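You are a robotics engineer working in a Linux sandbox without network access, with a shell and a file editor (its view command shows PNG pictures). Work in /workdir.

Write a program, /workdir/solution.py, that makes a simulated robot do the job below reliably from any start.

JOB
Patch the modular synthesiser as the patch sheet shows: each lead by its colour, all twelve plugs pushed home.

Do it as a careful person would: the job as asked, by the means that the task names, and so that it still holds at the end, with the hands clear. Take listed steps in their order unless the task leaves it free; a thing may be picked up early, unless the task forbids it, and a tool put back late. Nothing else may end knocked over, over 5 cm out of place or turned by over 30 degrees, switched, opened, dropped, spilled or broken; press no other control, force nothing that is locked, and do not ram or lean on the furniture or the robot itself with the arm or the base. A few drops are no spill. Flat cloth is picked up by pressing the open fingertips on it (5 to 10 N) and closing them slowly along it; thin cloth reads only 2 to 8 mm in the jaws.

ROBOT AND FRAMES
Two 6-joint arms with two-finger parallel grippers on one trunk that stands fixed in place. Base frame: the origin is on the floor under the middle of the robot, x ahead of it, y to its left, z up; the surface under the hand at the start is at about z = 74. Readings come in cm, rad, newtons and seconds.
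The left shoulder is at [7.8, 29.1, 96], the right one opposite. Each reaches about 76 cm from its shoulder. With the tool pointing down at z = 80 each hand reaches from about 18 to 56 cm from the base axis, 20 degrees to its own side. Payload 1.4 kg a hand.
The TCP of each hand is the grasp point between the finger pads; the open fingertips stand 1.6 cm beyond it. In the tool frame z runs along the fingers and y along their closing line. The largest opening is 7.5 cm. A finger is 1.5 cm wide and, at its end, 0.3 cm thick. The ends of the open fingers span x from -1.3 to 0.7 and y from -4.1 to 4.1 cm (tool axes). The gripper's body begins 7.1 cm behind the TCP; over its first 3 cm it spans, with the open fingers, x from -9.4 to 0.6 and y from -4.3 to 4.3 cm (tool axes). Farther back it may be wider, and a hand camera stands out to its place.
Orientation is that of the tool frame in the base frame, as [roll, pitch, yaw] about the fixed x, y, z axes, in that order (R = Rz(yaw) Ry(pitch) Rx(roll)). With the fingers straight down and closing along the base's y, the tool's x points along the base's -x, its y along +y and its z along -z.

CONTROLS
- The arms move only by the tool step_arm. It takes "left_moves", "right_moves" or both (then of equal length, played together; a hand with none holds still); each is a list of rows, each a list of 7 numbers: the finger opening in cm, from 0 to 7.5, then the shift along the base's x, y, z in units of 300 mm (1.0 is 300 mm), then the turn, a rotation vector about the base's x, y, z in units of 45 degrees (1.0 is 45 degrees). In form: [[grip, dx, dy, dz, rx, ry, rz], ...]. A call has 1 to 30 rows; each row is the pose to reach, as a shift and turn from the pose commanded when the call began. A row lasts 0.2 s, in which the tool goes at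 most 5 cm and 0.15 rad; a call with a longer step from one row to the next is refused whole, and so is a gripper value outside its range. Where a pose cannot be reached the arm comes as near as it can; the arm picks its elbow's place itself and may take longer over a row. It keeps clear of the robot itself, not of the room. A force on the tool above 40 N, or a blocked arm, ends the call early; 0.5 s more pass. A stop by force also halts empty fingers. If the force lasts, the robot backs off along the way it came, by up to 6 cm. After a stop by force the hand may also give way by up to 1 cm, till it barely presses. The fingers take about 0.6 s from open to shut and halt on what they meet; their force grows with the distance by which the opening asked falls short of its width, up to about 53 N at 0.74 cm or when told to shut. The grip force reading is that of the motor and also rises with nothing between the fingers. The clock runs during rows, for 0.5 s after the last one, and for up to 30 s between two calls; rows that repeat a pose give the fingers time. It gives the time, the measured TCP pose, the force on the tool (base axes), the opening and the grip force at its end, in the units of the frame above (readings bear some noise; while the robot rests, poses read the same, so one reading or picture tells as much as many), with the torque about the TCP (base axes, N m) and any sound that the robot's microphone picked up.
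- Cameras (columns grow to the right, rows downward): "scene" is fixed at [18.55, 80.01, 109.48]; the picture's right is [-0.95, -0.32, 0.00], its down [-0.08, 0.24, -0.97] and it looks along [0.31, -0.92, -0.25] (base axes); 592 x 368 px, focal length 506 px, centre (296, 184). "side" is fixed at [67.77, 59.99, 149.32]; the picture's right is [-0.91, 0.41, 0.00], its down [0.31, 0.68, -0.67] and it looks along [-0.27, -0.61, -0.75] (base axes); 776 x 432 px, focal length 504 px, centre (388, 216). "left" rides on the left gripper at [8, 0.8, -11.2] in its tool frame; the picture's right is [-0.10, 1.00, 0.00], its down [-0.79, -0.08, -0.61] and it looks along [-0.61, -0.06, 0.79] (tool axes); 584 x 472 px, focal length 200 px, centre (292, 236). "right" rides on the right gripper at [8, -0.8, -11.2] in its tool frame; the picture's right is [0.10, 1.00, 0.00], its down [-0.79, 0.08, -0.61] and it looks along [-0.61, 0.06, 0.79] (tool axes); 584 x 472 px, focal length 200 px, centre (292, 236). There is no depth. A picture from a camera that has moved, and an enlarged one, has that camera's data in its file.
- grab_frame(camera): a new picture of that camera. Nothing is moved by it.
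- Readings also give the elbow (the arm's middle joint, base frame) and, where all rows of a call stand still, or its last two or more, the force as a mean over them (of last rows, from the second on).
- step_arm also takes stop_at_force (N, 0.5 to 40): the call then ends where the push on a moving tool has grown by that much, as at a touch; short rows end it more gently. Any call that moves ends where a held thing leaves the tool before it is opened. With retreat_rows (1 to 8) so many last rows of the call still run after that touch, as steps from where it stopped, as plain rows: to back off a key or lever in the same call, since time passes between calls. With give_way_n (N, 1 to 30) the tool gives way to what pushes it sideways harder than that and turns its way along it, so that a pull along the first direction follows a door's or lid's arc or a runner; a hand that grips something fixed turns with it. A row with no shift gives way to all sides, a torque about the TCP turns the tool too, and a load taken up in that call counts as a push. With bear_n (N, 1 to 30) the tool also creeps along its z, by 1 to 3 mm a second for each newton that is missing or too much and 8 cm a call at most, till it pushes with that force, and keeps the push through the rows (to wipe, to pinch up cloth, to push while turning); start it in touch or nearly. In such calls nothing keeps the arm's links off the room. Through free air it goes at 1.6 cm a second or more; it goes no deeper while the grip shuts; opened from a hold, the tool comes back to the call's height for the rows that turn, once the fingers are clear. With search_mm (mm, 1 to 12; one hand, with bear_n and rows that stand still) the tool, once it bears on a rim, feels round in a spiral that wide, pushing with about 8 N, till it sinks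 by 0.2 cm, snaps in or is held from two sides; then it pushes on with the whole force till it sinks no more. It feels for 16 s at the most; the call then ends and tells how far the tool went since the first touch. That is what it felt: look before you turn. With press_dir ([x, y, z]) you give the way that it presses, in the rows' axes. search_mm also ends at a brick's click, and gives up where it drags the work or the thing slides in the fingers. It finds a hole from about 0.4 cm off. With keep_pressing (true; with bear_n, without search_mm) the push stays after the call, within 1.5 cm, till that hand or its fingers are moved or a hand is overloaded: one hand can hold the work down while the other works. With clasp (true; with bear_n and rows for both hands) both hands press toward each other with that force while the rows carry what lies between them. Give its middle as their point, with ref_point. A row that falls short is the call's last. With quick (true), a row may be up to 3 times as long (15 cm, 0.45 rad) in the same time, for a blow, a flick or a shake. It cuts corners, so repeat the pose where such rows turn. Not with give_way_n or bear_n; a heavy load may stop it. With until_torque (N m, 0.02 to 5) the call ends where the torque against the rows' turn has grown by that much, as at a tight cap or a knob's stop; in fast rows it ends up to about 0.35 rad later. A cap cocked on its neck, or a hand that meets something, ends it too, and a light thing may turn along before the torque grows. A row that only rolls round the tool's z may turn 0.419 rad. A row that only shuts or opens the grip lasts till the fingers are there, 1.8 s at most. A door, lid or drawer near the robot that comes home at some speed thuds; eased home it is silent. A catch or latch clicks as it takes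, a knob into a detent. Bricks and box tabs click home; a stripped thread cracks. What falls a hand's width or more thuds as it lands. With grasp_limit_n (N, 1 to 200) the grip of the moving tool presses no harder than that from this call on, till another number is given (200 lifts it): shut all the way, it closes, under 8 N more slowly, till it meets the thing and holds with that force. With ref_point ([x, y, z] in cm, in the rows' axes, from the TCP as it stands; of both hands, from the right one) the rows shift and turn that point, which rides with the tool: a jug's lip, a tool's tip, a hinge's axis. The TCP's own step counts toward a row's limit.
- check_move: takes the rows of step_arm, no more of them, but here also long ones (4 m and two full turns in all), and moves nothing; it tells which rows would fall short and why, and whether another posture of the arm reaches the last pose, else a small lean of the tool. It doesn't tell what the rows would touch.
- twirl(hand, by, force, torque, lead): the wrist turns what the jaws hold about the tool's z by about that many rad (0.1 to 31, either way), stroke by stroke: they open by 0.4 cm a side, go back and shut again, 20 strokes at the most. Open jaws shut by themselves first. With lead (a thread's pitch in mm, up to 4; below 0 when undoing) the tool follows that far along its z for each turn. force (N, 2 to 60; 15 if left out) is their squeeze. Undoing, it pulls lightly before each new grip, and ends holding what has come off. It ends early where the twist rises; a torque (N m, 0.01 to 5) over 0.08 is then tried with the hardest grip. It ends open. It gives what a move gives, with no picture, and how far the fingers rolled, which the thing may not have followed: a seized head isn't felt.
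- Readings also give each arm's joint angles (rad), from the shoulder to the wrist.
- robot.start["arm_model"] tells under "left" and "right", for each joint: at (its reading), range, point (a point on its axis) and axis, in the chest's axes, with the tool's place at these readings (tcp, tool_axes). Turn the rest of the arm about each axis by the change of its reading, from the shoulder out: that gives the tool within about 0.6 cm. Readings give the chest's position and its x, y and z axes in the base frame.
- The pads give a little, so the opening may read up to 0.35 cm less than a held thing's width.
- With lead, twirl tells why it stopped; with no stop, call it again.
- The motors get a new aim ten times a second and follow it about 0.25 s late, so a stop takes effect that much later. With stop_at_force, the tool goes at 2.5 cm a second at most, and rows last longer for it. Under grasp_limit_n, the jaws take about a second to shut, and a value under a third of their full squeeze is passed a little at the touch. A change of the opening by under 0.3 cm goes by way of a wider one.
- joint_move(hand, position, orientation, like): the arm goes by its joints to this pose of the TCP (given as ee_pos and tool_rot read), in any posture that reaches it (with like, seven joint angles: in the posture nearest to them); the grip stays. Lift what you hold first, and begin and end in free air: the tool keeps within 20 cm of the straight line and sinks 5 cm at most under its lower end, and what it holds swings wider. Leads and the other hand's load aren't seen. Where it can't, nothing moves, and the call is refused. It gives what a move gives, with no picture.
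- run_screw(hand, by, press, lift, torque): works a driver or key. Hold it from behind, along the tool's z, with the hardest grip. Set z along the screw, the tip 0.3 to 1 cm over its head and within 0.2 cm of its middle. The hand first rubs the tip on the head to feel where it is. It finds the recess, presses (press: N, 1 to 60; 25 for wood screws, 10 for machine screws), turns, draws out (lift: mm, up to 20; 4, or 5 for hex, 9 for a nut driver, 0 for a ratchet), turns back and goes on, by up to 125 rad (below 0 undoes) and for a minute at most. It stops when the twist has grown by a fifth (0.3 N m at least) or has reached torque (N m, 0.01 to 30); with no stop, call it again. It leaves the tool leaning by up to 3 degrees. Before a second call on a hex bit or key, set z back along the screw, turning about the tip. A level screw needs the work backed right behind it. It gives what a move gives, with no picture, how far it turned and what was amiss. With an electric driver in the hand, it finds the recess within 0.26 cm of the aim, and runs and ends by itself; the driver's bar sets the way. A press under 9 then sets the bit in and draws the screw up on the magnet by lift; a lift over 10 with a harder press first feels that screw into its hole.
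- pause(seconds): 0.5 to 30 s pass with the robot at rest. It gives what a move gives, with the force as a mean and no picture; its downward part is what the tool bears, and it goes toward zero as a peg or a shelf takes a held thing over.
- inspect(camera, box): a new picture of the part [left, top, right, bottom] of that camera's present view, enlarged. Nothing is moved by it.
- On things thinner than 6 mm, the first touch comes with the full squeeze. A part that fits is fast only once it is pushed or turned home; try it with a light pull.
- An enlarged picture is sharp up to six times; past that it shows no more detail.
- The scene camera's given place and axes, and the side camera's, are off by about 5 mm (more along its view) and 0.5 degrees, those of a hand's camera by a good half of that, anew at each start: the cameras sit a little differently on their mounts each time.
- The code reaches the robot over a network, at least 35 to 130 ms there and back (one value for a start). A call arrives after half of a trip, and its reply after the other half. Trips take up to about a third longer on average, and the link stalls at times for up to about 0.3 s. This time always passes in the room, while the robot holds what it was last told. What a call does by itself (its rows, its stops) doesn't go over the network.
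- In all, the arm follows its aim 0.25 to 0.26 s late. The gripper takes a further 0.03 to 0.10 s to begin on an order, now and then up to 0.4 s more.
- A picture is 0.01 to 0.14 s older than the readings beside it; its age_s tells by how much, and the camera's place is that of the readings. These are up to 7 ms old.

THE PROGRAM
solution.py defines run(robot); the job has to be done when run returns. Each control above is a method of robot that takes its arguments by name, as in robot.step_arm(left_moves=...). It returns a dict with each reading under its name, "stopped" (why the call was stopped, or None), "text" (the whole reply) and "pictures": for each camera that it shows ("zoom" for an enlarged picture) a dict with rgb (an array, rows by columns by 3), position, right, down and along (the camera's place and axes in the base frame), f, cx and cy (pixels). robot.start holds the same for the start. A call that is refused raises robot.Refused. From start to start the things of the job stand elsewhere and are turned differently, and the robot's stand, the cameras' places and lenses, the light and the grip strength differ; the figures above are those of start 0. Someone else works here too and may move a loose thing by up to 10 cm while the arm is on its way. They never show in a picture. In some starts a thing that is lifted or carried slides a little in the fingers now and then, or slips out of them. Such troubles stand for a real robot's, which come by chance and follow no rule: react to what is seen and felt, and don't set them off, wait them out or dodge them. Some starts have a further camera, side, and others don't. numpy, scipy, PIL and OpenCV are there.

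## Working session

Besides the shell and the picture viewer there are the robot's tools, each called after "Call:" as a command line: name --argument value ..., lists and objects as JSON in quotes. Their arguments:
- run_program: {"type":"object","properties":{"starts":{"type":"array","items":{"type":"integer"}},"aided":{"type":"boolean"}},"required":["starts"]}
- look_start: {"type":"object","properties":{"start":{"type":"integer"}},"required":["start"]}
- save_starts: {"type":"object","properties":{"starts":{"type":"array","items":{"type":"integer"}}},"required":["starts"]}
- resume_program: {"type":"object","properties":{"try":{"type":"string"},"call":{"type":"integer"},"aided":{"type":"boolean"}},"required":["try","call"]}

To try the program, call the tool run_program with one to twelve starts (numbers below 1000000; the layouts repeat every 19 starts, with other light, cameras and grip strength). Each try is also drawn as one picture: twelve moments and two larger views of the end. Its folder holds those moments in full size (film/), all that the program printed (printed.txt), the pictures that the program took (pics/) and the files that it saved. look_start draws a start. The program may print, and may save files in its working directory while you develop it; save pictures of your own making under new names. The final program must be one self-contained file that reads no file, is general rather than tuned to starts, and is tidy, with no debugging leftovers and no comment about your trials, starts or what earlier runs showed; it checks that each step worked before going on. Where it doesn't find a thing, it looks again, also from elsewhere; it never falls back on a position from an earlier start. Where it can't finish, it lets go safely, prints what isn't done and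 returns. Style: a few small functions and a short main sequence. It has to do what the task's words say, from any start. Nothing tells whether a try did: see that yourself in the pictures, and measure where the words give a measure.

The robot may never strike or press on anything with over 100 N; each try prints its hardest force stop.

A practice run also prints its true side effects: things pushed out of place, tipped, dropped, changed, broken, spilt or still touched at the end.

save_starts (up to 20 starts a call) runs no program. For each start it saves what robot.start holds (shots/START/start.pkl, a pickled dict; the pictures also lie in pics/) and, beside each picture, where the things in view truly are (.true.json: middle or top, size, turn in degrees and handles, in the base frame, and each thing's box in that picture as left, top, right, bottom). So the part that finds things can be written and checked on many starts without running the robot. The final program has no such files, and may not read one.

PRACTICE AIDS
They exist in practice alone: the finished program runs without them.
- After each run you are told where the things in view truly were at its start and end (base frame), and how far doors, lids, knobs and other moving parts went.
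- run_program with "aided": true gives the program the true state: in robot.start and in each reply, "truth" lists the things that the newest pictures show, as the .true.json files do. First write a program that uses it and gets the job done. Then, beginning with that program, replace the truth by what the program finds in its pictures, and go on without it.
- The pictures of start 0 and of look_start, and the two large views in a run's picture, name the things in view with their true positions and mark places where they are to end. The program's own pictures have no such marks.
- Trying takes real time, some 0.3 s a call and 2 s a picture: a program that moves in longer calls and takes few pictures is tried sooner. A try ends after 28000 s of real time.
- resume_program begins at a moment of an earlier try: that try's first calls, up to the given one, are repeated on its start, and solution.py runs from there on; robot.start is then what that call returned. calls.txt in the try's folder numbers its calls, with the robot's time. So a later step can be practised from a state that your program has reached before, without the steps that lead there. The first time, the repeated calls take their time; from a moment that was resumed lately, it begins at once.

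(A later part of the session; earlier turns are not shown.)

```bash
cd /workdir; cat src/d_plan.py src/e_find.py
```

```text
# ---------------------------------------------------------------- planning

OPEN = 2.2  # the jaws' opening around a plug
ARCH = 11.0  # how high a plugged lead stands over the panel
TIPS = 12
CASE = (-5.8, -22.3, -9), (8.1, 22.3, 0)


def gripper_spheres(hand, opening):
    """Spheres (x, y, z, radius) that outline the gripper in the tool frame; the first TIPS are on its fingertips.

    An open fingertip has a radius below zero, as it may rest on what a plug lies on.
    """
    spheres = [(x, side * (gap / 2 + 0.3), 1.6, radius) for gap, radius in ((1.1, 0), (opening, -0.3))
               for x in (-0.45, 0.7) for side in (1, -1)]
    for z in (0.5, -0.6, -1.6, -2.6, -3.6, -4.8, -6):
        back = np.interp(z, (-4.8, -3.1, 1.6), (-9.5, -5, -0.45))
        thickness = np.interp(z, (-5.3, -1, 1.6), (2.1, 0.65, 0.3))
        spheres += [(x, side * (opening / 2 + thickness), z, 0)
                    for x in np.linspace(back, 0.7, 2 + int(-back / 2)) for side in (1, -1)]
    spheres += [(*point, 0.2) for point in grid(np.linspace(-9.4, 0.6, 5), np.linspace(-4.3, 4.3, 4), [-7.1])]
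    spheres += [(*point, 0.2) for point in grid([-9.4, -4.4, 0.6], [-4.3, 4.3], [-10])]
    spheres += [(-4.4, 0, -12, 3.3), (-4.4, 0, -17, 6)]
    side = 0.8 if hand == "left" else -0.8
    return np.float32(spheres + [(1.5, side, -11.2, 0.7), (4.5, side, -11.2, 0.7), (8, side, -11.2, 1.6)])


def room_distance(rig, points, stand=18.0, spare=None):
    """How far points are from the table, the synth and its plugs (but the one in `spare`), and the things around."""
    points = np.float32(points)
    boxes = [CASE, ((3.2, -20.5, -9), (5, 20.5, 1.6)), ((-14, -36, -9), (11, -27, -2.5))]
    boxes += [(JACKS[jack] - 0.65, JACKS[jack] + [0.65, 0.65, 4.0]) for jack in rig.seated if jack != spare]
    in_base = np.float32(rig.synth.outer(points.reshape(-1, 3))).reshape(points.shape)
    in_base[..., 1] = abs(in_base[..., 1])
    return np.min([points[..., 2] - TABLE, 0.94 * (stand - points[..., 0]) + 0.34 * (points[..., 2] - TABLE),
                   box_distance(in_base, (-20, -1, 76), (17.5, 45.5, 86)), box_distance(in_base, (-2, 23, 76), (14, 37, 125)),
                   *(box_distance(points, *box) for box in boxes)], 0)


def clearances(arm, tools, opening=OPEN, **room):
    """How far each sphere of the gripper is from the room, at each pose."""
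    spheres = gripper_spheres(arm.hand, opening)
    return room_distance(arm.rig, tools.outer(spheres[:, :3]), **room) - spheres[:, 3]


def brushing(arm, tools):
    """How deep the gripper is among the plugged leads' arches, at each pose."""
    spheres = gripper_spheres(arm.hand, OPEN)[::-3]
    points, depth = np.float32(tools.outer(spheres[:, :3])), np.zeros(tools.p.shape[:-1])
    for colour in set(arm.rig.seated.values()):
        ends = np.array([JACKS[jack] for jack, held in arm.rig.seated.items() if held == colour])
        if len(ends) == 2:
            inside = spheres[:, 3] - box_distance(points, ends.min(0) - [2, 2, 0], ends.max(0) + [2, 2, ARCH])
            depth += np.clip(inside, 0, 2).mean(-1)
    return depth


def plan_way(arm, goal, tether=None, stand=18.0):
    """Joint angles that lead to a tool pose, clear of the room; a tether (place, length) keeps the fingertips near."""
    start, end = arm.joints(), np.clip(arm.joints_for(goal), JOINT_LOW, JOINT_HIGH)
    offsets = np.vstack([grid([0, -5], [0], [0, 3, 7, 12, 18]), [-10, 0, 3]])
    first, last = (np.clip(arm.joints_for(pose.shifted(offsets)), JOINT_LOW, JOINT_HIGH) for pose in (arm.pose(), goal))
    ways = np.array([[start, a, b, end] for a in first for b in last])
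    along = np.concatenate([np.linspace(ways[:, k], ways[:, k + 1], count, axis=1) for k, count in enumerate((4, 12, 4))], 1)
    tools = arm.pose(along.reshape(-1, 6))
    tools = Pose(tools.p.reshape(len(ways), -1, 3), tools.R.reshape(len(ways), -1, 3, 3))
    costs = norm(np.diff(tools.p, axis=1)).sum(1) / 25 + 1.5 * brushing(arm, tools).sum(1)
    if tether:
        costs += 2 * np.maximum(norm(tools.p - tether[0]).max(1) - tether[1], 0)
    best = np.inf, None
    for k in np.argsort(costs):
        if costs[k] < best[0]:
            room = clearances(arm, tools[k], arm.opening, stand=stand).min(1)
            wanted = np.minimum(np.minimum(room[0] + 0.4 * norm(tools.p[k] - tools.p[k, 0]), 3.5),
                                room[-1] + 0.4 * norm(tools.p[k] - tools.p[k, -1]))
            best = min(best, (costs[k] + 3 * np.maximum(wanted - room, 0).max(), k))
    note('way', 'cost %.1f (%.1f)' % (best[0], costs[best[1]]), offsets[best[1] // len(offsets)], offsets[best[1] % len(offsets)])  # DEV
    return ways[best[1], 1:]


def within_reach(arm, tool, shift):
    """The tool pose shifted by as much of `shift` as the arm can reach, but by a third of it at least."""
    tools = tool.shifted(np.outer(np.linspace(1, 1 / 3, 9), shift))
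    return tools[np.argmax(np.minimum(joint_margin(arm.joints_for(tools)), -0.02))]


def tipped_to_reach(arm, tool):
    """Joint angles for a tool pose that is tipped forward as far as the arm needs to reach it."""
    side = heading(arm.joints_for(tool)[0] + np.pi / 2) @ arm.rig.synth.R
    q = arm.joints_for(tool.twisted(np.outer(np.arange(0, -1.8, -0.1), np.r_[side, 0, 0, 0])))
    return np.clip(q[np.argmax(np.minimum(q - JOINT_LOW, JOINT_HIGH - q)[:, :4].min(1).clip(max=0.15))], JOINT_LOW, JOINT_HIGH)


def plan_view(arm, targets, eye):
    """A tool pose from which the camera, about at `eye`, sees most of the targets past the gripper; and its merit."""
    rng, count = arm.rig.random, 5000
    q = rng.uniform(JOINT_LOW, JOINT_HIGH, (count, 6))
    toward = arm.rig.synth.outer(eye[None])[0] - SHOULDERS[arm.hand]
    q[:, :5] = q[:, :5] * [0, 0, 0, 0.65, 0.6] + [np.arctan2(toward[1], toward[0]), 0.5, 1.5, 0.5, 0]
    R = arm.rig.synth.R.T @ arm_chain(arm.hand, q)[2].R
    eyes = eye + rng.normal(0, [3, 5, 3], (count, 3))
    tools = Pose(eyes - R @ arm.mount.p, R)
    q = arm.joints_for(tools)
    tools, q, eyes = (values[joint_margin(q) > 0.05] for values in (tools, q, eyes))
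    if not len(q):
        return None, -np.inf
    blind = np.zeros(arm.lens.size[::-1], np.float32)
    outline = arm.lens.pixels(gripper_spheres(arm.hand, OPEN + 1)[:-5, :3], arm.mount)
    outline = np.vstack([outline, outline + [0, 400]])
    cv2.fillConvexPoly(blind, cv2.convexHull(np.int32(outline)), 1)

    def seen(points):
        pixels = arm.lens.pixels(points, arm.camera(tools))
        sight = points + np.array([0.05, 0.1, 0.2])[:, None, None, None] * (eyes[:, None] - points)
        unhidden = (box_distance(sight, *CASE) > 0).all(0)
        return (arm.lens.shows(pixels, 25) & (sample(blind, pixels) == 0) & unhidden).mean(1)

    merit = (10 * seen(targets) + 4 * np.minimum(seen(np.array(list(JACKS.values()))), 0.5)
             - norm(eyes - eye) / 8 - 0.4 * abs(q - arm.joints()).max(1))
    best = np.argsort(-merit)[:60]
    merit = merit[best] + np.minimum(clearances(arm, tools[best]).min(1) - 6, 0) - 5 * brushing(arm, tools[best])
    return tools[best[np.argmax(merit)]], merit.max()


@dataclass
class Grip:
    """A way to take a plug: its pose in the shut jaws, the tool's pose, the way back from there, and the opening."""
    arm: Arm
    plug: Pose
    held: Pose
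    tool: Pose
    back: np.ndarray
    opening: float
    merit: float


def held_plug(angle, depth):
    """A plug in the tool frame, at `angle` from the fingers toward the camera, their tips `depth` past its axis."""
    pin = np.stack([np.sin(angle), 0 * angle, np.cos(angle)], -1)
    side = np.cross(Y, pin)
    sunk = np.sign(angle) * (depth - 0.575 * abs(np.cos(angle)))
    return Pose(FINGERTIP + 0.15 * pin + sunk[..., None] * side, np.stack([side, Y + 0 * pin, pin], -1))


def spun(plug, rolls):
    return plug @ Pose(np.zeros((len(rolls), 3)), turn(np.outer(rolls, Z)))


def stand_behind(plug):
    """Where the patch sheet's stand may begin."""
    return max(18.0, plug.p[0] + 2.5)


def best_grip(arm, plug, angles, skew, bonus, spare=None):
    """The best grip on a plug, or None.

    It is sought over the roll about the plug, the plug's angle in the jaws (in the range `angles`, each worth
    bonus(angle)), the jaws' skew to the plug, the fingertips' depth, and a shift aside that keeps a finger off a wall.
    """
    rng, room = arm.rig.random, dict(spare=spare, stand=stand_behind(plug))
    low, high = np.array([[-4, 4], angles, [-skew, skew], [0.1 if skew else 0.25, 0.75], np.array([-1, 1]) * (0.25 + skew / 2)]).T
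    level = unit(np.cross(Z, plug.R[:, 2]))

    def grips(options):
        roll, angle, skews, depth, aside = options.T
        held = held_plug(angle, depth)
        lying = spun(plug, roll).shifted(np.outer(aside, level)) @ Pose(0 * Z, turn(np.outer(skews, X)))
        tools = lying @ held.inverse()
        return held, tools, unit(lying.R[..., 0] * np.sign(angle)[:, None] - tools.R[..., 2] + 0.5 * Z)

    def merits(options):
        _, tools, back = grips(options)
        _, angle, skews, depth, aside = options.T
        q, rise = arm.joints_for(tools), tools.shifted(2.5 * back)
        margin = np.minimum(joint_margin(q), joint_margin(arm.joints_for(rise)) + 0.05)
        gaps = clearances(arm, tools, OPEN + 2 * np.median(abs(skews)), **room)
        fault = (np.maximum(-gaps.min(1), 0) + 5 * np.maximum(-margin, 0)
                 + np.maximum(1.5 - room_distance(arm.rig, plug.p + 4 * back, **room), 0))
        return (bonus(angle) + 4 * np.minimum(margin, 0.2) + 2 * np.minimum(gaps[:, TIPS:].min(1), 0.7)
                + 4 * np.minimum(depth, 0.6) + 0.5 * depth - 1.5 * abs(skews) - 1.5 * abs(aside) - 10 * fault
                - abs(tools.R[:, 2, 1]) - 2 * brushing(arm, tools) - 0.1 * abs(q - arm.joints()).max(1)), fault

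    options = rng.uniform(low, high, (12000 if skew else 3000, 5))
    reach = joint_margin(joint_angles(arm.hand, arm.rig.synth @ grips(options)[1]))
    options = options[(reach > -0.06) & (bonus(options[:, 1]) > -9)][:500]
    if not len(options):
        return None
    for size in (0.2, 0.12, 0.07, 0.04, 0.02):
        best = options[np.argsort(-merits(options)[0])[:8]]
        nearby = best[rng.integers(len(best), size=130)] + size * rng.normal(0, [0.7, 0.8, 1, 1.2, 2], (130, 5))
        options = np.clip(np.vstack([best, nearby]), low, high)
    merit, fault = merits(options)
    k = np.argmax(merit)
    held, tool, back = (value[k] for value in grips(options))
    grip = Grip(arm, plug, held, tool, back, OPEN + 2 * abs(options[k, 2]), merit[k])
    grip.text = '%s phi%d tilt%d skew%d e%.2f aside%.2f gap%.2f fault%.2f m%.1f' % (arm.hand[0], np.degrees(options[k, 1]), np.degrees(np.arcsin(tool.R[2, 1])), np.degrees(options[k, 2]), options[k, 3], options[k, 4], clearances(arm, tool[None], grip.opening, **room)[0, TIPS:].min(), fault[k], merit[k])  # DEV
    return grip if fault[k] < (0.9 if skew else 0.05) else None


def best_seat(arm, held, jack):
    """The best of a held plug's poses when it is home in a jack, and its merit."""
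    plugs = spun(home_pose(jack), np.radians(np.arange(0, 360, 6)))
    tools = plugs @ held.inverse()
    ahead = unit(tools.R[..., 2] * [1, 1, 0])
    plugs, tools, ahead = (values[ahead[:, 0] > 0] for values in (plugs, tools, ahead))
    margin = np.min([joint_margin(arm.joints_for(tools.shifted(by))) for by in (0 * Z, 6 * Z, -4 * ahead)]
                    + [joint_margin(arm.pushing_aim(tools, 18)) + 0.1], 0)
    gap = clearances(arm, tools, spare=jack)[:, TIPS:].min(1)
    merit = 4 * np.minimum(margin, 0.2) + 2 * np.minimum(gap - 0.9, 0) - 2 * brushing(arm, tools) + 0.8 * ahead[:, 0]
    merit[(margin < 0.01) | (gap < 0.1)] = -10
    return plugs[np.argmax(merit)], merit.max()


def inserting_grips(arm, plugs, jack, spare=None):
    """For each plug, the best grip with which the arm can both take it and push it into the jack, or None."""
    angles = np.radians([25, 40, 52, 60, 66, 71, 75])
    worth = np.array([best_seat(arm, held_plug(angle, 0.55), jack)[1] for angle in angles])
    worth = np.where(worth > -10, worth - 3 * (angles - np.radians(48)) ** 2, -200)
    return [best_grip(arm, plug, angles[[0, -1]], 0, lambda angle: np.interp(angle, angles, worth), spare) for plug in plugs]


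def carrying_grip(arm, plug):
    return best_grip(arm, plug, (-2.6, 2.6), 0.7, lambda angle: -20.0 * (abs(angle) < 0.4))


def best_place(grip, other, length):
    """Where to lay a held plug so that it can be taken again for inserting, or None.

    It lies clear of other leads, and points away from the place `other` if its lead is plugged in there.
    """
    arm = grip.arm
    x, y, yaw = grid([-18, -16.5, -15, -13.5, -12, -3.3, -2.3], np.arange(-20, 21, 2), np.radians(np.arange(0, 360, 15))).T
    pins = heading(yaw)
    plugs = Pose(np.stack([x, y, np.where(x > -5, 0, TABLE) + PLUG_RADIUS], 1), np.stack([Z + 0 * pins, np.cross(pins, Z), pins], -1))
    if other is None:
        tail = plugs.p - (length + 2) * pins
        merit = -0.4 * np.maximum(abs(tail[:, 1]) - 20, 0) - 4 * abs(pins[:, 0])
    else:
        away = (plugs.p - other) * [1, 1, 0]
        merit = 6 * (dot(unit(away), pins) - 1) - 0.3 * abs(norm(away) - (length - 9)) - 3 * np.maximum(norm(away) - length + 6, 0)
    flip = Pose(0 * Z, turn(np.pi * Z * (grip.held.R[0, 2] < 0)))
    tools, again = plugs @ flip @ grip.held.inverse(), plugs @ held_plug(np.radians(66), 0.5).inverse()
    margin = np.minimum(*(joint_margin(arm.joints_for(poses)) for poses in (tools, again)))
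    some = np.flatnonzero(margin > 0.03)
    some = some[np.argsort(-merit[some])[:300]]
    merit = merit[some] + 4 * np.minimum(margin[some], 0.2)
    for poses in (tools[some], again[some]):
        merit += 6 * np.minimum(clearances(arm, poses)[:, TIPS:].min(1) - 0.5, 0) - 2 * brushing(arm, poses)
    merit += np.minimum(norm(plugs.p[some, None] - arm.rig.clutter).min(1, initial=9), 2.2)
    note('place', plugs.p[some[np.argmax(merit)]], pins[some[np.argmax(merit)]], '%.1f' % merit.max()) if len(some) else None  # DEV
    return (plugs @ flip)[some[np.argmax(merit)]] if len(some) else None


# ---------------------------------------------------------------- finding things

PARKED = np.array([0.8, 0, 1.55, 1.35, 0, 0])


def find_synth(rig):
    """Find the synth with a fixed camera, or check that it still stands where it was found."""
    for camera in (name for name in ("scene", "side") if name in rig.robot.start["pictures"]):
        view = Picture.of(rig.robot.grab_frame(camera=camera)["pictures"][camera])
        for rough in likely_synth_poses(view):
            seen = replace(view, pose=rough.inverse() @ view.pose)
            picture = rig.photograph(camera, seen, 0 * Z, 15)
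            found = locate_camera(picture, placement_doubt(picture))
            if found:
                seen.pose = seen.pose.twisted(found[0])
                seen.white = table_colour(seen)
                synth = view.pose @ seen.pose.inverse()
                synth = flat_pose(*synth.p[:2], np.arctan2(synth.R[1, 0], synth.R[0, 0]))
                if not rig.synth or norm(synth.outer(20 * Y[None]) - rig.synth.outer(20 * Y[None]))[0] + norm(synth.p - rig.synth.p) > 1:
                    rig.synth = synth
                    note('SYNTH', synth.p, np.degrees(rotvec(synth.R)[2]))  # DEV
                rig.fixed = camera, seen
                return True
    return False


def go(arm, goal, **limits):
    """Bring an arm's tool to a pose in free air, after parking the other arm."""
    rig = arm.rig
    if rig.busy not in (None, arm):
        park(rig.busy)
    rig.busy = arm
    arm.follow(plan_way(arm, goal, **limits))
    arm.trust_readings()


def park(arm):
    q = PARKED * [1 if arm.hand == "left" else -1, 1, 1, 1, 1, 1]
    arm.follow(plan_way(arm, arm.pose(q)) if arm is arm.rig.busy else [q])
    arm.rig.busy = None


def survey(rig, targets, eye, arms):
    """Look at the targets from about `eye` with one of the arms; gives that arm and its picture."""
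    for _ in range(3):
        views = [(arm, *plan_view(arm, targets, eye)) for arm in arms]
        arm, tool, merit = max(views, key=lambda view: view[2] + 2 * (view[0] is rig.busy))
        note('survey', arm.hand, eye, ['%.1f' % v[2] for v in views], arm.camera(tool).p if tool else None)  # DEV
        if tool:
            arm.opening = OPEN
            go(arm, tool)
            picture, located = arm.look()
            if located:
                return arm, picture
            find_synth(rig)
        eye = eye * [0.8, 0.7, 1]
    raise Trouble("the hand's camera doesn't show the panel")


def lying_flat(plug, covariance):
    """A plug's pose, improved by laying it flat on the table or the panel if it may well lie so."""
    ground = 0 if plug.p[2] > TABLE / 2 else TABLE
    slopes = np.array([[*np.cross(plug.R[:, 2], Z), 0, 0, 0], [0, 0, 0, *Z]])
    off = np.array([-plug.R[2, 2], ground + PLUG_RADIUS - plug.p[2]])
    weights = np.linalg.inv(slopes @ covariance @ slopes.T + np.diag([0.02, 0.12]) ** 2)
    note('  flat?', off, '%.1f' % (off @ weights @ off))  # DEV
    return plug.twisted(covariance @ slopes.T @ weights @ off) if off @ weights @ off < 12 else plug


def fit_from_side(rig, colour, plug, covariance, least):
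    """A plug's pose and covariance, improved by the fixed camera if that shows at least so many points of it."""
    camera, view = rig.fixed
    if view.shows(view.pixels(plug.p[None]), 10)[0]:
        fitted, closer, fitting = fit_plug(rig.photograph(camera, view, plug.p, 3), colour, plug, covariance)
        if fitting.sum() >= least and fitting[:6].sum() >= 3:
            return fitted, closer
    return plug, covariance


def locate_plug(arm, colour, rough, from_side=False):
    """The pose of a loose plug that the hand's camera shows near a rough pose, or None."""
    picture = arm.zoom(rough.p, 4)
    fits = [fit_plug(picture, colour, guess, spread(0.25, 0.3, 1.5, guess.p - picture.pose.p))
            for guess in guess_plugs(picture, colour)[:1] + [rough]]
    plug, covariance, fitting = max(fits, key=lambda fit: fit[2].sum())
    if fitting.sum() < 17 or not in_work_area(plug.p):
        return None
    flat = lying_flat(plug, 2 * covariance)
    if flat is plug and from_side:
        plug, covariance = fit_from_side(arm.rig, colour, plug, 2 * covariance + spread(0.02, 0.2), 14)
        return fit_plug(picture, colour, plug, covariance + spread(0.02, 0.2))[0]
    return flat


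def note_clutter(rig, picture, colour):
    """Remember where the other leads lie on the table."""
    others = sum(colour_maps(picture, other)[0] for other in LEADS if other != colour)
    rays = picture.rays(np.argwhere(others > 0.5)[:, ::-1] + 0.5)
    points = picture.pose.p + rays * (TABLE - picture.pose.p[2]) / np.minimum(rays[:, 2:], -1e-3)
    rig.clutter = np.unique(np.round(points[in_work_area(points)]), axis=0)


def find_loose_plugs(rig, colour):
    """Look before the synth and behind it, from ever other places, for the loose plugs of a lead."""
    plugged = rig.jacks_of(colour)
    for attempt in range(6):
        behind = attempt % 2 and (attempt > 1 or not plugged)
        targets = grid([10.5, 14, 18] if behind else np.arange(-23, 2, 3), np.arange(-24, 25, 4), [TABLE + 1])
        targets[box_distance(targets, *CASE) < 0, 2] = 1
        for jack in plugged:
            targets = targets[norm(targets - JACKS[jack]) < LEADS[colour][1] + 4]
        eye = np.array([2 if behind else -16, targets[:, 1].mean(), 26]) + rig.random.normal(0, [2, 5, 1]) * min(rig.failures + attempt // 2, 2)
        arm, picture = survey(rig, targets, eye, rig.arms)
        if not behind:
            note_clutter(rig, picture, colour)
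        guesses = [guess for guess in guess_plugs(picture, colour) if not any(
            norm(np.cross(JACKS[jack] + 1.5 * Z - guess.p, unit(guess.p - picture.pose.p))) < 1.6 for jack in plugged)]
        plugs = []
        for guess in guesses[:4]:
            plug = len(plugs) + len(plugged) < 2 and locate_plug(arm, colour, guess)
            if plug and all(norm(plug.p - place) > 2 for place in [p.p for p in plugs] + [JACKS[jack] + Z for jack in plugged]):
                plugs.append(plug)
                report(rig, colour, 'found', plug)  # DEV
        if plugs:
            return plugs
    raise Trouble(f"no loose {colour} plug is in view")


def height_in_jack(picture, jack, colour):
    """How far a picture shows the plug in a jack to stand above home, or None."""
    plug, _, fitting = fit_plug(picture, colour, home_pose(jack).shifted(0.2 * Z), np.diag([0.03, 0.03, 0.03, 0.08, 0.08, 0.35]) ** 2)
    return plug.p[2] - FACE if fitting.sum() >= 13 and fitting[:6].sum() >= 3 else None


def plug_heights(rig):
    """How far each plugged plug stands above home; None for one that no view shows in its jack."""
    heights = dict.fromkeys(rig.seated)
    for attempt in range(6):
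        doubtful = [jack for jack, height in heights.items() if height is None or (attempt < 3 and height > LOOSE)]
        if not doubtful:
            break
        targets = np.array([JACKS[jack] + Z for jack in doubtful])
        first = targets[rig.random.integers(len(targets))]
        eye = np.array([-20, (first if attempt else targets.mean(0))[1], 17]) + rig.random.normal(0, [2, 4, 2]) * min(attempt, 2)
        arm, _ = survey(rig, targets, eye, rig.arms)
        while doubtful:
            middle = np.array([-1.5, JACKS[doubtful[0]][1], 1])
            picture = arm.zoom(middle, 6.5)
            for jack in [jack for jack in doubtful if abs(JACKS[jack][1] - middle[1]) < 5.5]:
                doubtful.remove(jack)
                seen = [h for h in (heights[jack], height_in_jack(picture, jack, rig.seated[jack])) if h is not None]
                heights[jack] = min(seen, default=None)
        note('heights', {j: h and round(float(h), 2) for j, h in heights.items()})  # DEV
    return heights
```

```bash
cd /workdir; cat src/f_work.py src/dev.py dev/x.py dev/b.sh dev/lib.py dev/sh.py dev/p.sh dev/mock.py
```

```text
# ---------------------------------------------------------------- handling plugs

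def choose_grip(rig, colour, plugs):
    """The best grip on one of the plugs, and the jack it goes to; no jack if it must first be laid down elsewhere."""
    def worth(grip, jack=None):
        moved = norm(grip.plug.p - JACKS[jack]) - min(norm(plug.p - JACKS[jack]) for plug in plugs) if jack else 15
        return grip.merit + 1.2 * (grip.arm is rig.busy) - 0.12 * moved

    choices = [(worth(grip, jack), grip, jack) for arm in rig.arms for jack in LEADS[colour][2:] if jack not in rig.seated
               for grip in inserting_grips(arm, plugs, jack) if grip]
    if max((merit for merit, _, _ in choices), default=0) < 3.5:
        grips = [carrying_grip(arm, plug) for arm in rig.arms for plug in plugs]
        choices += [(worth(grip), grip, None) for grip in grips if grip]
    for merit, grip, jack in sorted(choices, key=lambda c: -c[0])[:3]: note('  choice %.1f' % merit, grip.text, jack, grip.plug.p)  # DEV
    if not choices:
        raise Trouble(f"the {colour} plug can't be gripped where it lies")
    return max(choices, key=lambda choice: choice[0])[1:]


def approach(grip):
    """Stop short of a plug with the jaws open, and look."""
    arm = grip.arm
    if not arm.looks:
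        survey(arm.rig, np.array(list(JACKS.values())), np.array([-14, grip.plug.p[1] / 2, 24]), [arm])
    arm.opening = grip.opening
    go(arm, within_reach(arm, grip.tool, 5 * grip.back), stand=stand_behind(grip.plug))
    arm.look()


def take(grip, plug):
    """Close the jaws on a plug, whose pose may differ a little from the grip's."""
    arm = grip.arm
    tool = aligned(grip.plug, plug) @ grip.plug.inverse() @ grip.tool
    arm.settle(tool.shifted(1.5 * grip.back), 0.15, 2)
    arm.settle(tool, 0.12, 2)
    width = arm.set_opening(0)
    note('width', width)  # DEV
    watch(arm.rig, plug.p, 7, 'took')  # DEV
    arm.grip = grip
    if not 0.9 < width < 1.35:
        release(arm, 4 * grip.back)
        raise Trouble("the jaws didn't close on the plug alone")


def release(arm, away):
    arm.set_opening(OPEN)
    arm.grip = None
    arm.move(within_reach(arm, arm.pose(), away))


def pick_up(rig, colour):
    """Find a loose plug of a lead and lift it; gives the grip and the jack, as choose_grip does."""
    plugs = find_loose_plugs(rig, colour)
    for _ in range(3):
        grip, jack = choose_grip(rig, colour, plugs)
        approach(grip)
        plug = locate_plug(grip.arm, colour, grip.plug, from_side=True)
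        if not plug:
            break
        report(rig, colour, 'close', plug)  # DEV
        if norm(plug.p - grip.plug.p) < 1.2 and norm(plug.R[:, 2] - grip.plug.R[:, 2]) < 0.2:
            take(grip, plug)
            grip.arm.move(within_reach(grip.arm, grip.arm.pose(), 4 * grip.back))
            return grip, jack
        plugs = [plug]
    raise Trouble(f"the {colour} plug isn't where it was seen")


def trail(arm, length, tail, goal):
    """Lift a whole lead clear of the synth, set its end down at `tail` and draw it out toward the tool pose `goal`."""
    here, top = arm.pose(), length + 9
    above = np.array([min(here.p[0], 12), here.p[1], top])
    landing = tail + (length + 2) * Z
    way = [Pose(here.p + share * (above - here.p), here.R) for share in (0.25, 0.5, 1)]
    way += [Pose(place, goal.R) for place in (np.r_[tail[:2], top], landing, (landing + goal.p) / 2 + 2 * Z)]
    arm.follow([tipped_to_reach(arm, tool) for tool in way], speed=3)
    watch(arm.rig, tail + 8 * Z, 25, 'trail')  # DEV


def tether(rig, colour):
    """For a lead with one plug in: the place and the length within which its other plug must stay."""
    return next(((JACKS[jack] + 3 * Z, LEADS[colour][1] - 2) for jack in rig.jacks_of(colour)), None)


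def lay_down(grip, colour):
    """Lay the held plug where it can be taken again for inserting."""
    arm, length, limit = grip.arm, LEADS[colour][1], tether(grip.arm.rig, colour)
    place = best_place(grip, limit and limit[0], length)
    if not place:
        raise Trouble(f"there is no place to lay the {colour} plug")
    tool = place @ grip.held.inverse()
    if not limit:
        trail(arm, length, place.p - length * place.R[:, 2], tool)
    go(arm, within_reach(arm, tool, 2.5 * Z), tether=limit)
    arm.settle(tool.shifted(0.1 * Z), 0.2, 2)
    release(arm, 5 * Z)
    watch(arm.rig, place.p, 20, 'laid')  # DEV


def hover_over(grip, colour, jack):
    """Carry the held plug over a jack and see how it sits in the jaws; gives its pose when home, and in the jaws."""
    arm, rig = grip.arm, grip.arm.rig
    for _ in range(2):
        home = best_seat(arm, grip.held, jack)[0]
        tool = home @ grip.held.inverse()
        go(arm, tool.shifted(max(4.5, 4 - arm.camera(tool).p[2]) * Z), tether=tether(rig, colour))
        if arm.look()[1]:
            break
        find_synth(rig)
    plug = arm.pose() @ grip.held
    plug, covariance, fitting = fit_plug(arm.zoom(plug.p, 2.5), colour, plug, held_spread(arm.pose(), plug), PROTRUDING)
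    if fitting.sum() < 6 or abs(arm.width() - 1.1) > 0.25:
        raise Trouble(f"the {colour} plug has slipped in the jaws")
    held = arm.pose().inverse() @ plug
    report(rig, colour, 'in hand', plug)  # DEV
    arm.settle(aligned(plug, home).shifted(2.3 * Z) @ held.inverse(), 0.2, 2)
    plug = fit_from_side(rig, colour, arm.pose() @ held, covariance + spread(0.01, 0.05), 7)[0]
    report(rig, colour, 'from side', plug)  # DEV
    note('held', grip.held.twist_to(arm.pose().inverse() @ plug)[3:], np.degrees(grip.held.twist_to(arm.pose().inverse() @ plug)[:3]))  # DEV
    return aligned(plug, home), arm.pose().inverse() @ plug


def enter(arm, tool):
    """Lower the held plug's pin into the jack, in which it is home at this tool pose; tells whether it went in."""
    def height():
        note('  at', arm.pose().p - tool.p, arm.rig.state[arm.hand + '_ft_force'])  # DEV
        return (arm.pose().p - tool.p)[2]

    arm.settle(tool.shifted((PIN_LENGTH + 0.3) * Z), 0.06)
    arm.move(tool.shifted((PIN_LENGTH - 0.25) * Z), speed=0.3)
    for force in (5, 7, 7):
        if height() < 0.9:
            return True
        arm.steer([arm.pushing_aim(arm.pose().shifted(-0.2 * Z), force)], speed=1.5)
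    if height() > 0.9:
        watch(arm.rig, tool.p, 3, 'search')  # DEV
        arm.play([arm.aim] * 2, bear_n=15, search_mm=4, press_dir=[0, 0, -1])
    return height() < 1.0


def push_home(arm, tool, force):
    """Push the held plug down its jack; tells whether it snapped in."""
    snaps = arm.rig.snaps
    tool = replace(tool, p=np.r_[arm.pose().p[:2], tool.p[2] + 0.25])
    arm.steer([arm.pushing_aim(tool, force)], speed=3, hold=2)
    note('  pushed', arm.pose().p - tool.p + 0.25 * Z, arm.rig.state[arm.hand + '_ft_force'], arm.rig.snaps - snaps)  # DEV
    arm.steer([arm.pushing_aim(replace(tool, p=arm.pose().p), 1)])
    return arm.rig.snaps > snaps


def leave_plug(arm):
    release(arm, Z - 6 * unit(arm.pose().R[:, 2] * [1, 1, 0]))


def insert(grip, colour, jack):
    """Put the held plug into a jack and let go of it."""
    arm, rig = grip.arm, grip.arm.rig
    snaps = rig.snaps
    for _ in range(2):
        home, held = hover_over(grip, colour, jack)
        tool = home @ held.inverse()
        if enter(arm, tool):
            rig.seated[jack] = colour
            push_home(arm, tool, 20)
            leave_plug(arm)
            watch(rig, JACKS[jack] + [-4, 0, 2], 14, 'left')  # DEV
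            report(rig, colour, 'SEATED ' + jack, home)  # DEV
            if rig.snaps == snaps:
                press_again(rig, jack, 0.5)
            return
        arm.move(tool.shifted(4 * Z))
    raise Trouble(f"the {colour} plug doesn't enter {jack}")


def press_again(rig, jack, height):
    """Take hold of a plug that stands `height` above home in its jack, and push it home."""
    plug = home_pose(jack).shifted(height * Z)
    grips = [grip for arm in rig.arms for grip in inserting_grips(arm, [plug], jack, spare=jack) if grip]
    if not grips:
        raise Trouble(f"the plug in {jack} can't be reached")
    grip = max(grips, key=lambda grip: grip.merit + 1.2 * (grip.arm is rig.busy))
    note('AGAIN', jack, grip.text)  # DEV
    approach(grip)
    take(grip, plug)
    grip.arm.grip = None
    push_home(grip.arm, grip.arm.pose().shifted(-height * Z), 28)
    leave_plug(grip.arm)


# ---------------------------------------------------------------- the job

def plug_in(rig, colour):
    """Plug in one more end of a lead, or lay it where that can be done."""
    grip, jack = pick_up(rig, colour)
    if not jack:
        return lay_down(grip, colour)
    if grip.plug.p[0] > 3 and not rig.jacks_of(colour):
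        length = LEADS[colour][1]
        tail = np.array([-2, JACKS[jack][1] - np.sign(JACKS[jack][1]) * (length - 2), 0])
        trail(grip.arm, length, tail, best_seat(grip.arm, grip.held, jack)[0].shifted(6 * Z) @ grip.held.inverse())
    insert(grip, colour, jack)


def let_go(rig, colour):
    """After trouble: lay down what is held, open the jaws and see that the synth is where it was."""
    arm = rig.busy
    if arm and arm.grip and arm.width() > 0.2:
        with suppress(Trouble, rig.robot.Refused):
            lay_down(arm.grip, colour)
    if arm and arm.opening < OPEN:
        with suppress(Trouble, rig.robot.Refused):
            release(arm, 3 * Z - 3 * arm.pose().R[:, 2])
    find_synth(rig)


def attempt(step, rig, colour, *arguments):
    try:
        step(rig, *arguments)
        rig.failures = 0
    except (Trouble, rig.robot.Refused) as trouble:
        print(f"{colour}: {trouble}")
        watch(rig, np.array([-6, 0, 0]), 25, 'trouble')  # DEV
        rig.failures += 1
        let_go(rig, colour)


def patch(rig):
    for colour in LEADS:
        for _ in range(7):
            if len(rig.jacks_of(colour)) < 2 and rig.failures < 4:
                note('=====', colour, len(rig.jacks_of(colour)))  # DEV
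                attempt(plug_in, rig, colour, colour)
        rig.failures = 0


def check(rig):
    """Look at every plug, and press on those that stand high; gives the jacks that were not in order."""
    faulty = [jack for _, _, *jacks in LEADS.values() for jack in jacks if jack not in rig.seated]
    for jack, height in plug_heights(rig).items():
        if height is None:
            del rig.seated[jack]
        elif height > LOOSE:
            attempt(press_again, rig, rig.seated[jack], jack, height)
        else:
            continue
        faulty.append(jack)
    return faulty


def run(robot):
    rig = Rig(robot)
    RIG.append(rig)  # DEV
    for arm in rig.arms:
        park(arm)
    if not any(find_synth(rig) for _ in range(3)):
        return print("Nothing is patched: the synthesiser isn't in view.")
    faulty = list(JACKS)
    for _ in range(ROUNDS):
        patch(rig)
        with suppress(Trouble, robot.Refused):
            faulty = check(rig)
        if not faulty:
            break
    park(rig.busy)
    print("Not sure to be home: " + ", ".join(faulty) if faulty else "All twelve plugs are home.")

import pickle, time as _time
np.set_printoptions(precision=2, suppress=True, linewidth=190)
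LOG = [0]; RIG = []; TRUTH = {}; WATCH = True; LIMIT = 2000; T0 = _time.time()
def note(*a):
    print('%6.1f' % (RIG[0].state['clock'] if RIG else 0), *a, flush=True)
def dump(d):
    with open('log.pkl', 'ab') as f: pickle.dump(d, f)
def tapped(reply):
    TRUTH['now'] = reply.get('truth') or []
    if 'heard' in reply: note('HEARD in picture', reply['heard'])
    return reply
def keep(cam, picture):
    if not RIG: return
    rig = RIG[0]; n = LOG[0]; LOG[0] += 1
    d = dict(kind='pic', n=n, cam=cam, tag=TRUTH.pop('tag', ''), rgb=cv2.imencode('.png', picture.rgb)[1], p=picture.pose.p, R=picture.pose.R, f=picture.f, centre=picture.centre, white=picture.white, truth=TRUTH.get('now'), clock=rig.state['clock'], seated=dict(rig.seated))
    for arm in rig.arms:
        if arm.hand == cam or (arm is rig.busy and cam not in HANDS):
            if rig.synth: d.update(hand=arm.hand, tool=(arm.pose().p, arm.pose().R), read=(arm.reading().p, arm.reading().R), opening=arm.opening, errors=arm.errors.copy(), doubt=arm.doubt.copy())
    if rig.synth: d.update(synth=(rig.synth.p, rig.synth.R))
    dump(d); note('pic', n, cam, d['tag'], 'real %d' % (_time.time() - T0))
def relog(picture, tag):
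    if RIG: dump(dict(kind='re', n=LOG[0] - 1, tag=tag, p=picture.pose.p, R=picture.pose.R, white=picture.white))
    if tag != 'located': note(tag)
def fitlog(picture, colour, guess, prior, plug, cov, ok):
    if RIG: dump(dict(kind='fit', n=LOG[0] - 1, f=picture.f, colour=colour, guess=(guess.p, guess.R), prior=prior, plug=(plug.p, plug.R), cov=cov, ok=ok))
    note('  fit', colour, int(ok[:6].sum()), int(ok.sum()), plug.p, plug.R[:, 2])
def watch(rig, at, radius, tag=''):
    if not WATCH or not rig.fixed: return
    TRUTH['tag'] = tag
    cam, v = rig.fixed
    if 'side' in rig.robot.start['pictures'] and radius > 5:
        cam = 'side'; v = Picture.of(rig.robot.start['pictures'][cam]); v.pose = rig.synth.inverse() @ v.pose
    rig.photograph(cam, v, np.array(at, float), radius)
def report(rig, colour, tag, plug):
    T = [(rig.synth.inner(np.array([t['centre']]))[0], t.get('tilt')) for t in TRUTH.get('now') or [] if t['name'] == colour + ' plug']
    t = min(T, key=lambda t: norm(t[0] - plug.p), default=None)
    note(tag, colour, plug.p, plug.R[:, 2], *(('| err', plug.p - t[0], 'tilt %.0f/%s' % (np.degrees(np.arccos(min(1, abs(plug.R[2, 2])))), t[1])) if t else ()))
def played(arm, n):
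    s = arm.rig.state
    if s['clock'] > LIMIT: raise SystemExit
    if s['stopped']: note('STOP', s['stopped'][:150])
    if 'heard' in s: note('HEARD', s['heard'])
    off = (arm.aim - arm.joints()) / SLACK
    if abs(off).max() > 2.5: note('  lag', off.round(1), s[arm.hand + '_ft_force'])
    dump(dict(kind='move', clock=s['clock'], hand=arm.hand, n=n, aim=arm.aim, q=arm.joints(), F=s[arm.hand + '_ft_force'], width=arm.width(), text=s['text'][:300] if s['stopped'] else ''))
LIMIT = 125
#!/bin/bash
# build an experiment: library + dev helpers + experiment
cd /workdir; cat src/[a-y]_*.py src/dev.py "$@" > solution.py; python3 -m py_compile solution.py
import sys,glob; sys.path.insert(0,'/workdir/dev')
from u import *
from sh import readlog,img
for f in sorted(glob.glob('/workdir/src/[a-y]_*.py'))+['/workdir/src/dev.py']: exec(compile(open(f).read(),f,'exec'))
def pic(e): 
    p=Picture(img(e),Pose(e['p'],e['R']),e['f'],e['centre'],e.get('white',120.)); return p
def start(i): return pickle.load(open(f'/workdir/shots/{i}/start.pkl','rb'))
def draw_plug(p,plug,ok=None,o=None,k=1):
    if o is None: o=(255*(p.rgb/255.)**.75).astype(np.uint8).copy()
    uv=p.pixels(plug_outline(plug,p.pose.p)[0])
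    for j,u in enumerate(uv):
        cv2.circle(o,(int(u[0]*16-8),int(u[1]*16-8)),int(32*k),(0,255,0) if ok is None or ok[j] else (255,0,255),-1,cv2.LINE_AA,4)
    u=p.pixels(plug.outer(np.array([[0,0,2.4]])))[0]; cv2.circle(o,(int(u[0]*16-8),int(u[1]*16-8)),int(48*k),(0,255,255),1,cv2.LINE_AA,4)
    return o
def table_white(p):
    g=np.array([[x,y,-5] for x in np.arange(-21,-8,1.) for y in np.arange(-24,24,1.)]); uv=p.pixels(g); uv=uv[p.shows(uv,2)]
    return np.median(sample(p.rgb,uv),0)
#!/usr/bin/env python3
# sh.py run [idx...|tag]  montage of logged pictures, with fits drawn
import sys; sys.path.insert(0,'/workdir/dev')
from u import *
def readall(run):
    L=[]
    with open(sorted(glob.glob(f'/workdir/runs/{run}/log.pkl') or glob.glob(f'/workdir/runs/{run}*/log.pkl'))[-1],'rb') as f:
        while True:
            try: L.append(pickle.load(f))
            except (EOFError,pickle.UnpicklingError): break
    return L
def readlog(run):
    P=[]
    for e in readall(run):
        k=e.get('kind','pic')
        if k=='pic': e['fits']=[]; P.append(e)
        elif k=='re': P[e['n']].update(tag=e['tag'],p0=P[e['n']]['p'],R0=P[e['n']]['R'],p=e['p'],R=e['R'],white=e['white'])
        elif k=='fit':
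            n=e['n']
            while P[n]['f']!=e['f']: n-=1
            P[n]['fits'].append(e)
    return P
def img(e): return cv2.imdecode(e['rgb'],1)
if __name__=='__main__':
    __name__='x'; exec(open('/workdir/dev/lib.py').read())
    L=readlog(sys.argv[1]); idx=[]
    for a in sys.argv[2:]:
        if not a[0].isdigit(): idx+=[i for i,e in enumerate(L) if e['tag']==a]
        elif '-' in a: x,y=a.split('-'); idx+=range(int(x),min(len(L),int(y)+1))
        else: idx.append(int(a))
    idx=sorted(idx) or range(len(L)); n=len(idx); cols=min(n,2 if n==4 else 3 if n<=6 else 4 if n<=12 else 5 if n<=20 else 6 if n<=30 else 8)
    ims=[]
    for i in idx:
        p=pic(L[i]); o=(255*(p.rgb/255.)**.75).astype(np.uint8).copy()
        for f in L[i]['fits'][-1:] if len({f['colour'] for f in L[i]['fits']})==1 and len(L[i]['fits'])<4 else L[i]['fits']: draw_plug(p,Pose(*f['plug']),f['ok'],o,1 if n<7 else 1.5)
        ims.append(cv2.resize(o,None,fx=584/o.shape[1],fy=584/o.shape[1],interpolation=cv2.INTER_AREA))
    save('a',mont(ims,cols,min(1,1700/584/cols),[f"{i} {L[i]['tag']} {L[i]['clock']:.0f}s" for i in idx]))
#!/bin/bash
# p.sh RUN [from to] : filtered print
awk -v a=${2:-0} -v b=${3:-9999} '{t=$1+0; if ($1 ~ /^[0-9.]+$/) last=t; if (last>=a && last<=b) print}' runs/$1*/printed.txt | grep -v -e ' guess ' -e ' way cost' -e '  lag' $V | cut -c1-${W:-160}
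exec(open('/workdir/dev/t10.py').read().split("if __name__")[0])
import copy,traceback
def dump(d): pass
def keep(*a): pass
WATCH=False
class Mock:
    class Refused(Exception): pass
    def __init__(s,i):
        s.i=i; s.start=start(i); s.st={k:v for k,v in s.start.items() if k!='pictures'}; s.st['text']=''; s.st['stopped']=None
        s.P={h:Pose(np.array(s.st[h+'_ee_pos']),Rotation.from_euler('xyz',s.st[h+'_tool_rot']).as_matrix()) for h in HANDS}; s.low=9
    def grab_frame(s,camera): return dict(pictures={camera:s.start['pictures'][camera]})
    def inspect(s,camera,box):
        p=dict(s.start['pictures'][camera]); l,t,r,b=box; W=p['rgb'].shape[1]; k=W/(r-l)
        assert 0<=l<r<=W and 0<=t<b<=p['rgb'].shape[0],box
        p.update(rgb=cv2.resize(p['rgb'][t:b,l:r],None,fx=k,fy=k,interpolation=cv2.INTER_CUBIC),f=p['f']*k,cx=(p['cx']-l)*k,cy=(p['cy']-t)*k)
        return dict(pictures=dict(zoom=p))
    def step_arm(s,left_moves=None,right_moves=None,**o):
        h,M=('left',left_moves) if left_moves else ('right',right_moves); M=np.array(M); assert len(M)<=30
        P0=s.P[h]; last=P0; rig=RIG[0]
        for m in M:
            P=P0.twisted(np.r_[m[4:]*np.pi/4,m[1:4]*30]); t=last.twist_to(P); last=P
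            if norm(t[:3])>.15 or norm(t[3:])>5: print('ROW TOO LONG',t); raise SystemExit
            if rig.synth and rig.busy and not {'enter','push_home','leave_plug'}&{f.name for f in traceback.extract_stack()}:
                c=clearances(rig.busy,(rig.synth.inverse()@P)[None],rig.busy.opening,stand=24,spare=None)[0,TIPS:].min()
                if c<-.3 and not any(norm((rig.synth.inverse()@P).p-JACKS[j])<8 for j in rig.seated): print('   COLLISION',round(c,2),(rig.synth.inverse()@P).p,traceback.extract_stack()[-5].name)
        s.P[h]=P; s.st=dict(s.st); s.st['clock']+=.7+.2*len(M); s.st.pop('heard',0)
        q=joint_angles(h,P); q=q-np.clip(q-joint_angles(h,Pose(np.array(s.st[h+'_ee_pos']),Rotation.from_euler('xyz',s.st[h+'_tool_rot']).as_matrix())),-SLACK,SLACK); P=arm_chain(h,q)[2]
        if traceback.extract_stack()[-4].name in('enter','push_home'): P=RIG[0].busy.reading().shifted(-.3*Z)
        s.st[h+'_ee_pos']=P.p; s.st[h+'_tool_rot']=Rotation.from_matrix(P.R).as_euler('xyz'); s.st[h+'_gripper_width']=max(M[-1,0],1.06)
        if traceback.extract_stack()[-4].name=='push_home': s.st['heard']='snap'
        return s.st
def look(self):
    self.looks+=1; return Picture(self.lens.rgb,self.camera(),self.lens.f,self.lens.centre),True
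Arm.look=look
W={}
def guess_plugs(picture,colour):
    rig=RIG[0]
    if not W: W.update(plugs(rig.robot.i,rig))
    js=rig.jacks_of(colour)
    if js and W[colour][0].p[2]<-4.3 or js and len(W[colour])==2:
        J=JACKS[js[0]]; d=heading(np.array(np.pi+.8*np.sign(J[1]))); p=J+d*(LEADS[colour][1]-9); p[2]=-3.4; W[colour]=[pointing(p,d-.7*Z)]
    return [p for p in W[colour] if picture.shows(picture.pixels(p.p[None]))[0] and (box_distance(p.p+np.linspace(0,.5,30)[:,None]*(picture.pose.p-p.p),*CASE)>0).all()]
def locate_plug(arm,colour,rough,from_side=False): return rough
def fit_plug(picture,colour,guess,prior,visible=None): return guess,prior/4,np.ones(30,bool)
_bp=best_place
def best_place(grip,other,length):
    r=_bp(grip,other,length)
    for c in W:
        if r and any(norm(p.p-grip.plug.p)<.01 for p in W[c]): W[c]=[r]+([pointing(r.p-(length+4)*r.R[:,2],-r.R[:,2])] if other is None else [])
    return r
for i in map(int,sys.argv[1:]):
    RIG.clear(); W.clear(); t=time.time(); print('#### layout',i); run(Mock(i)); print('cpu',time.time()-t)
```

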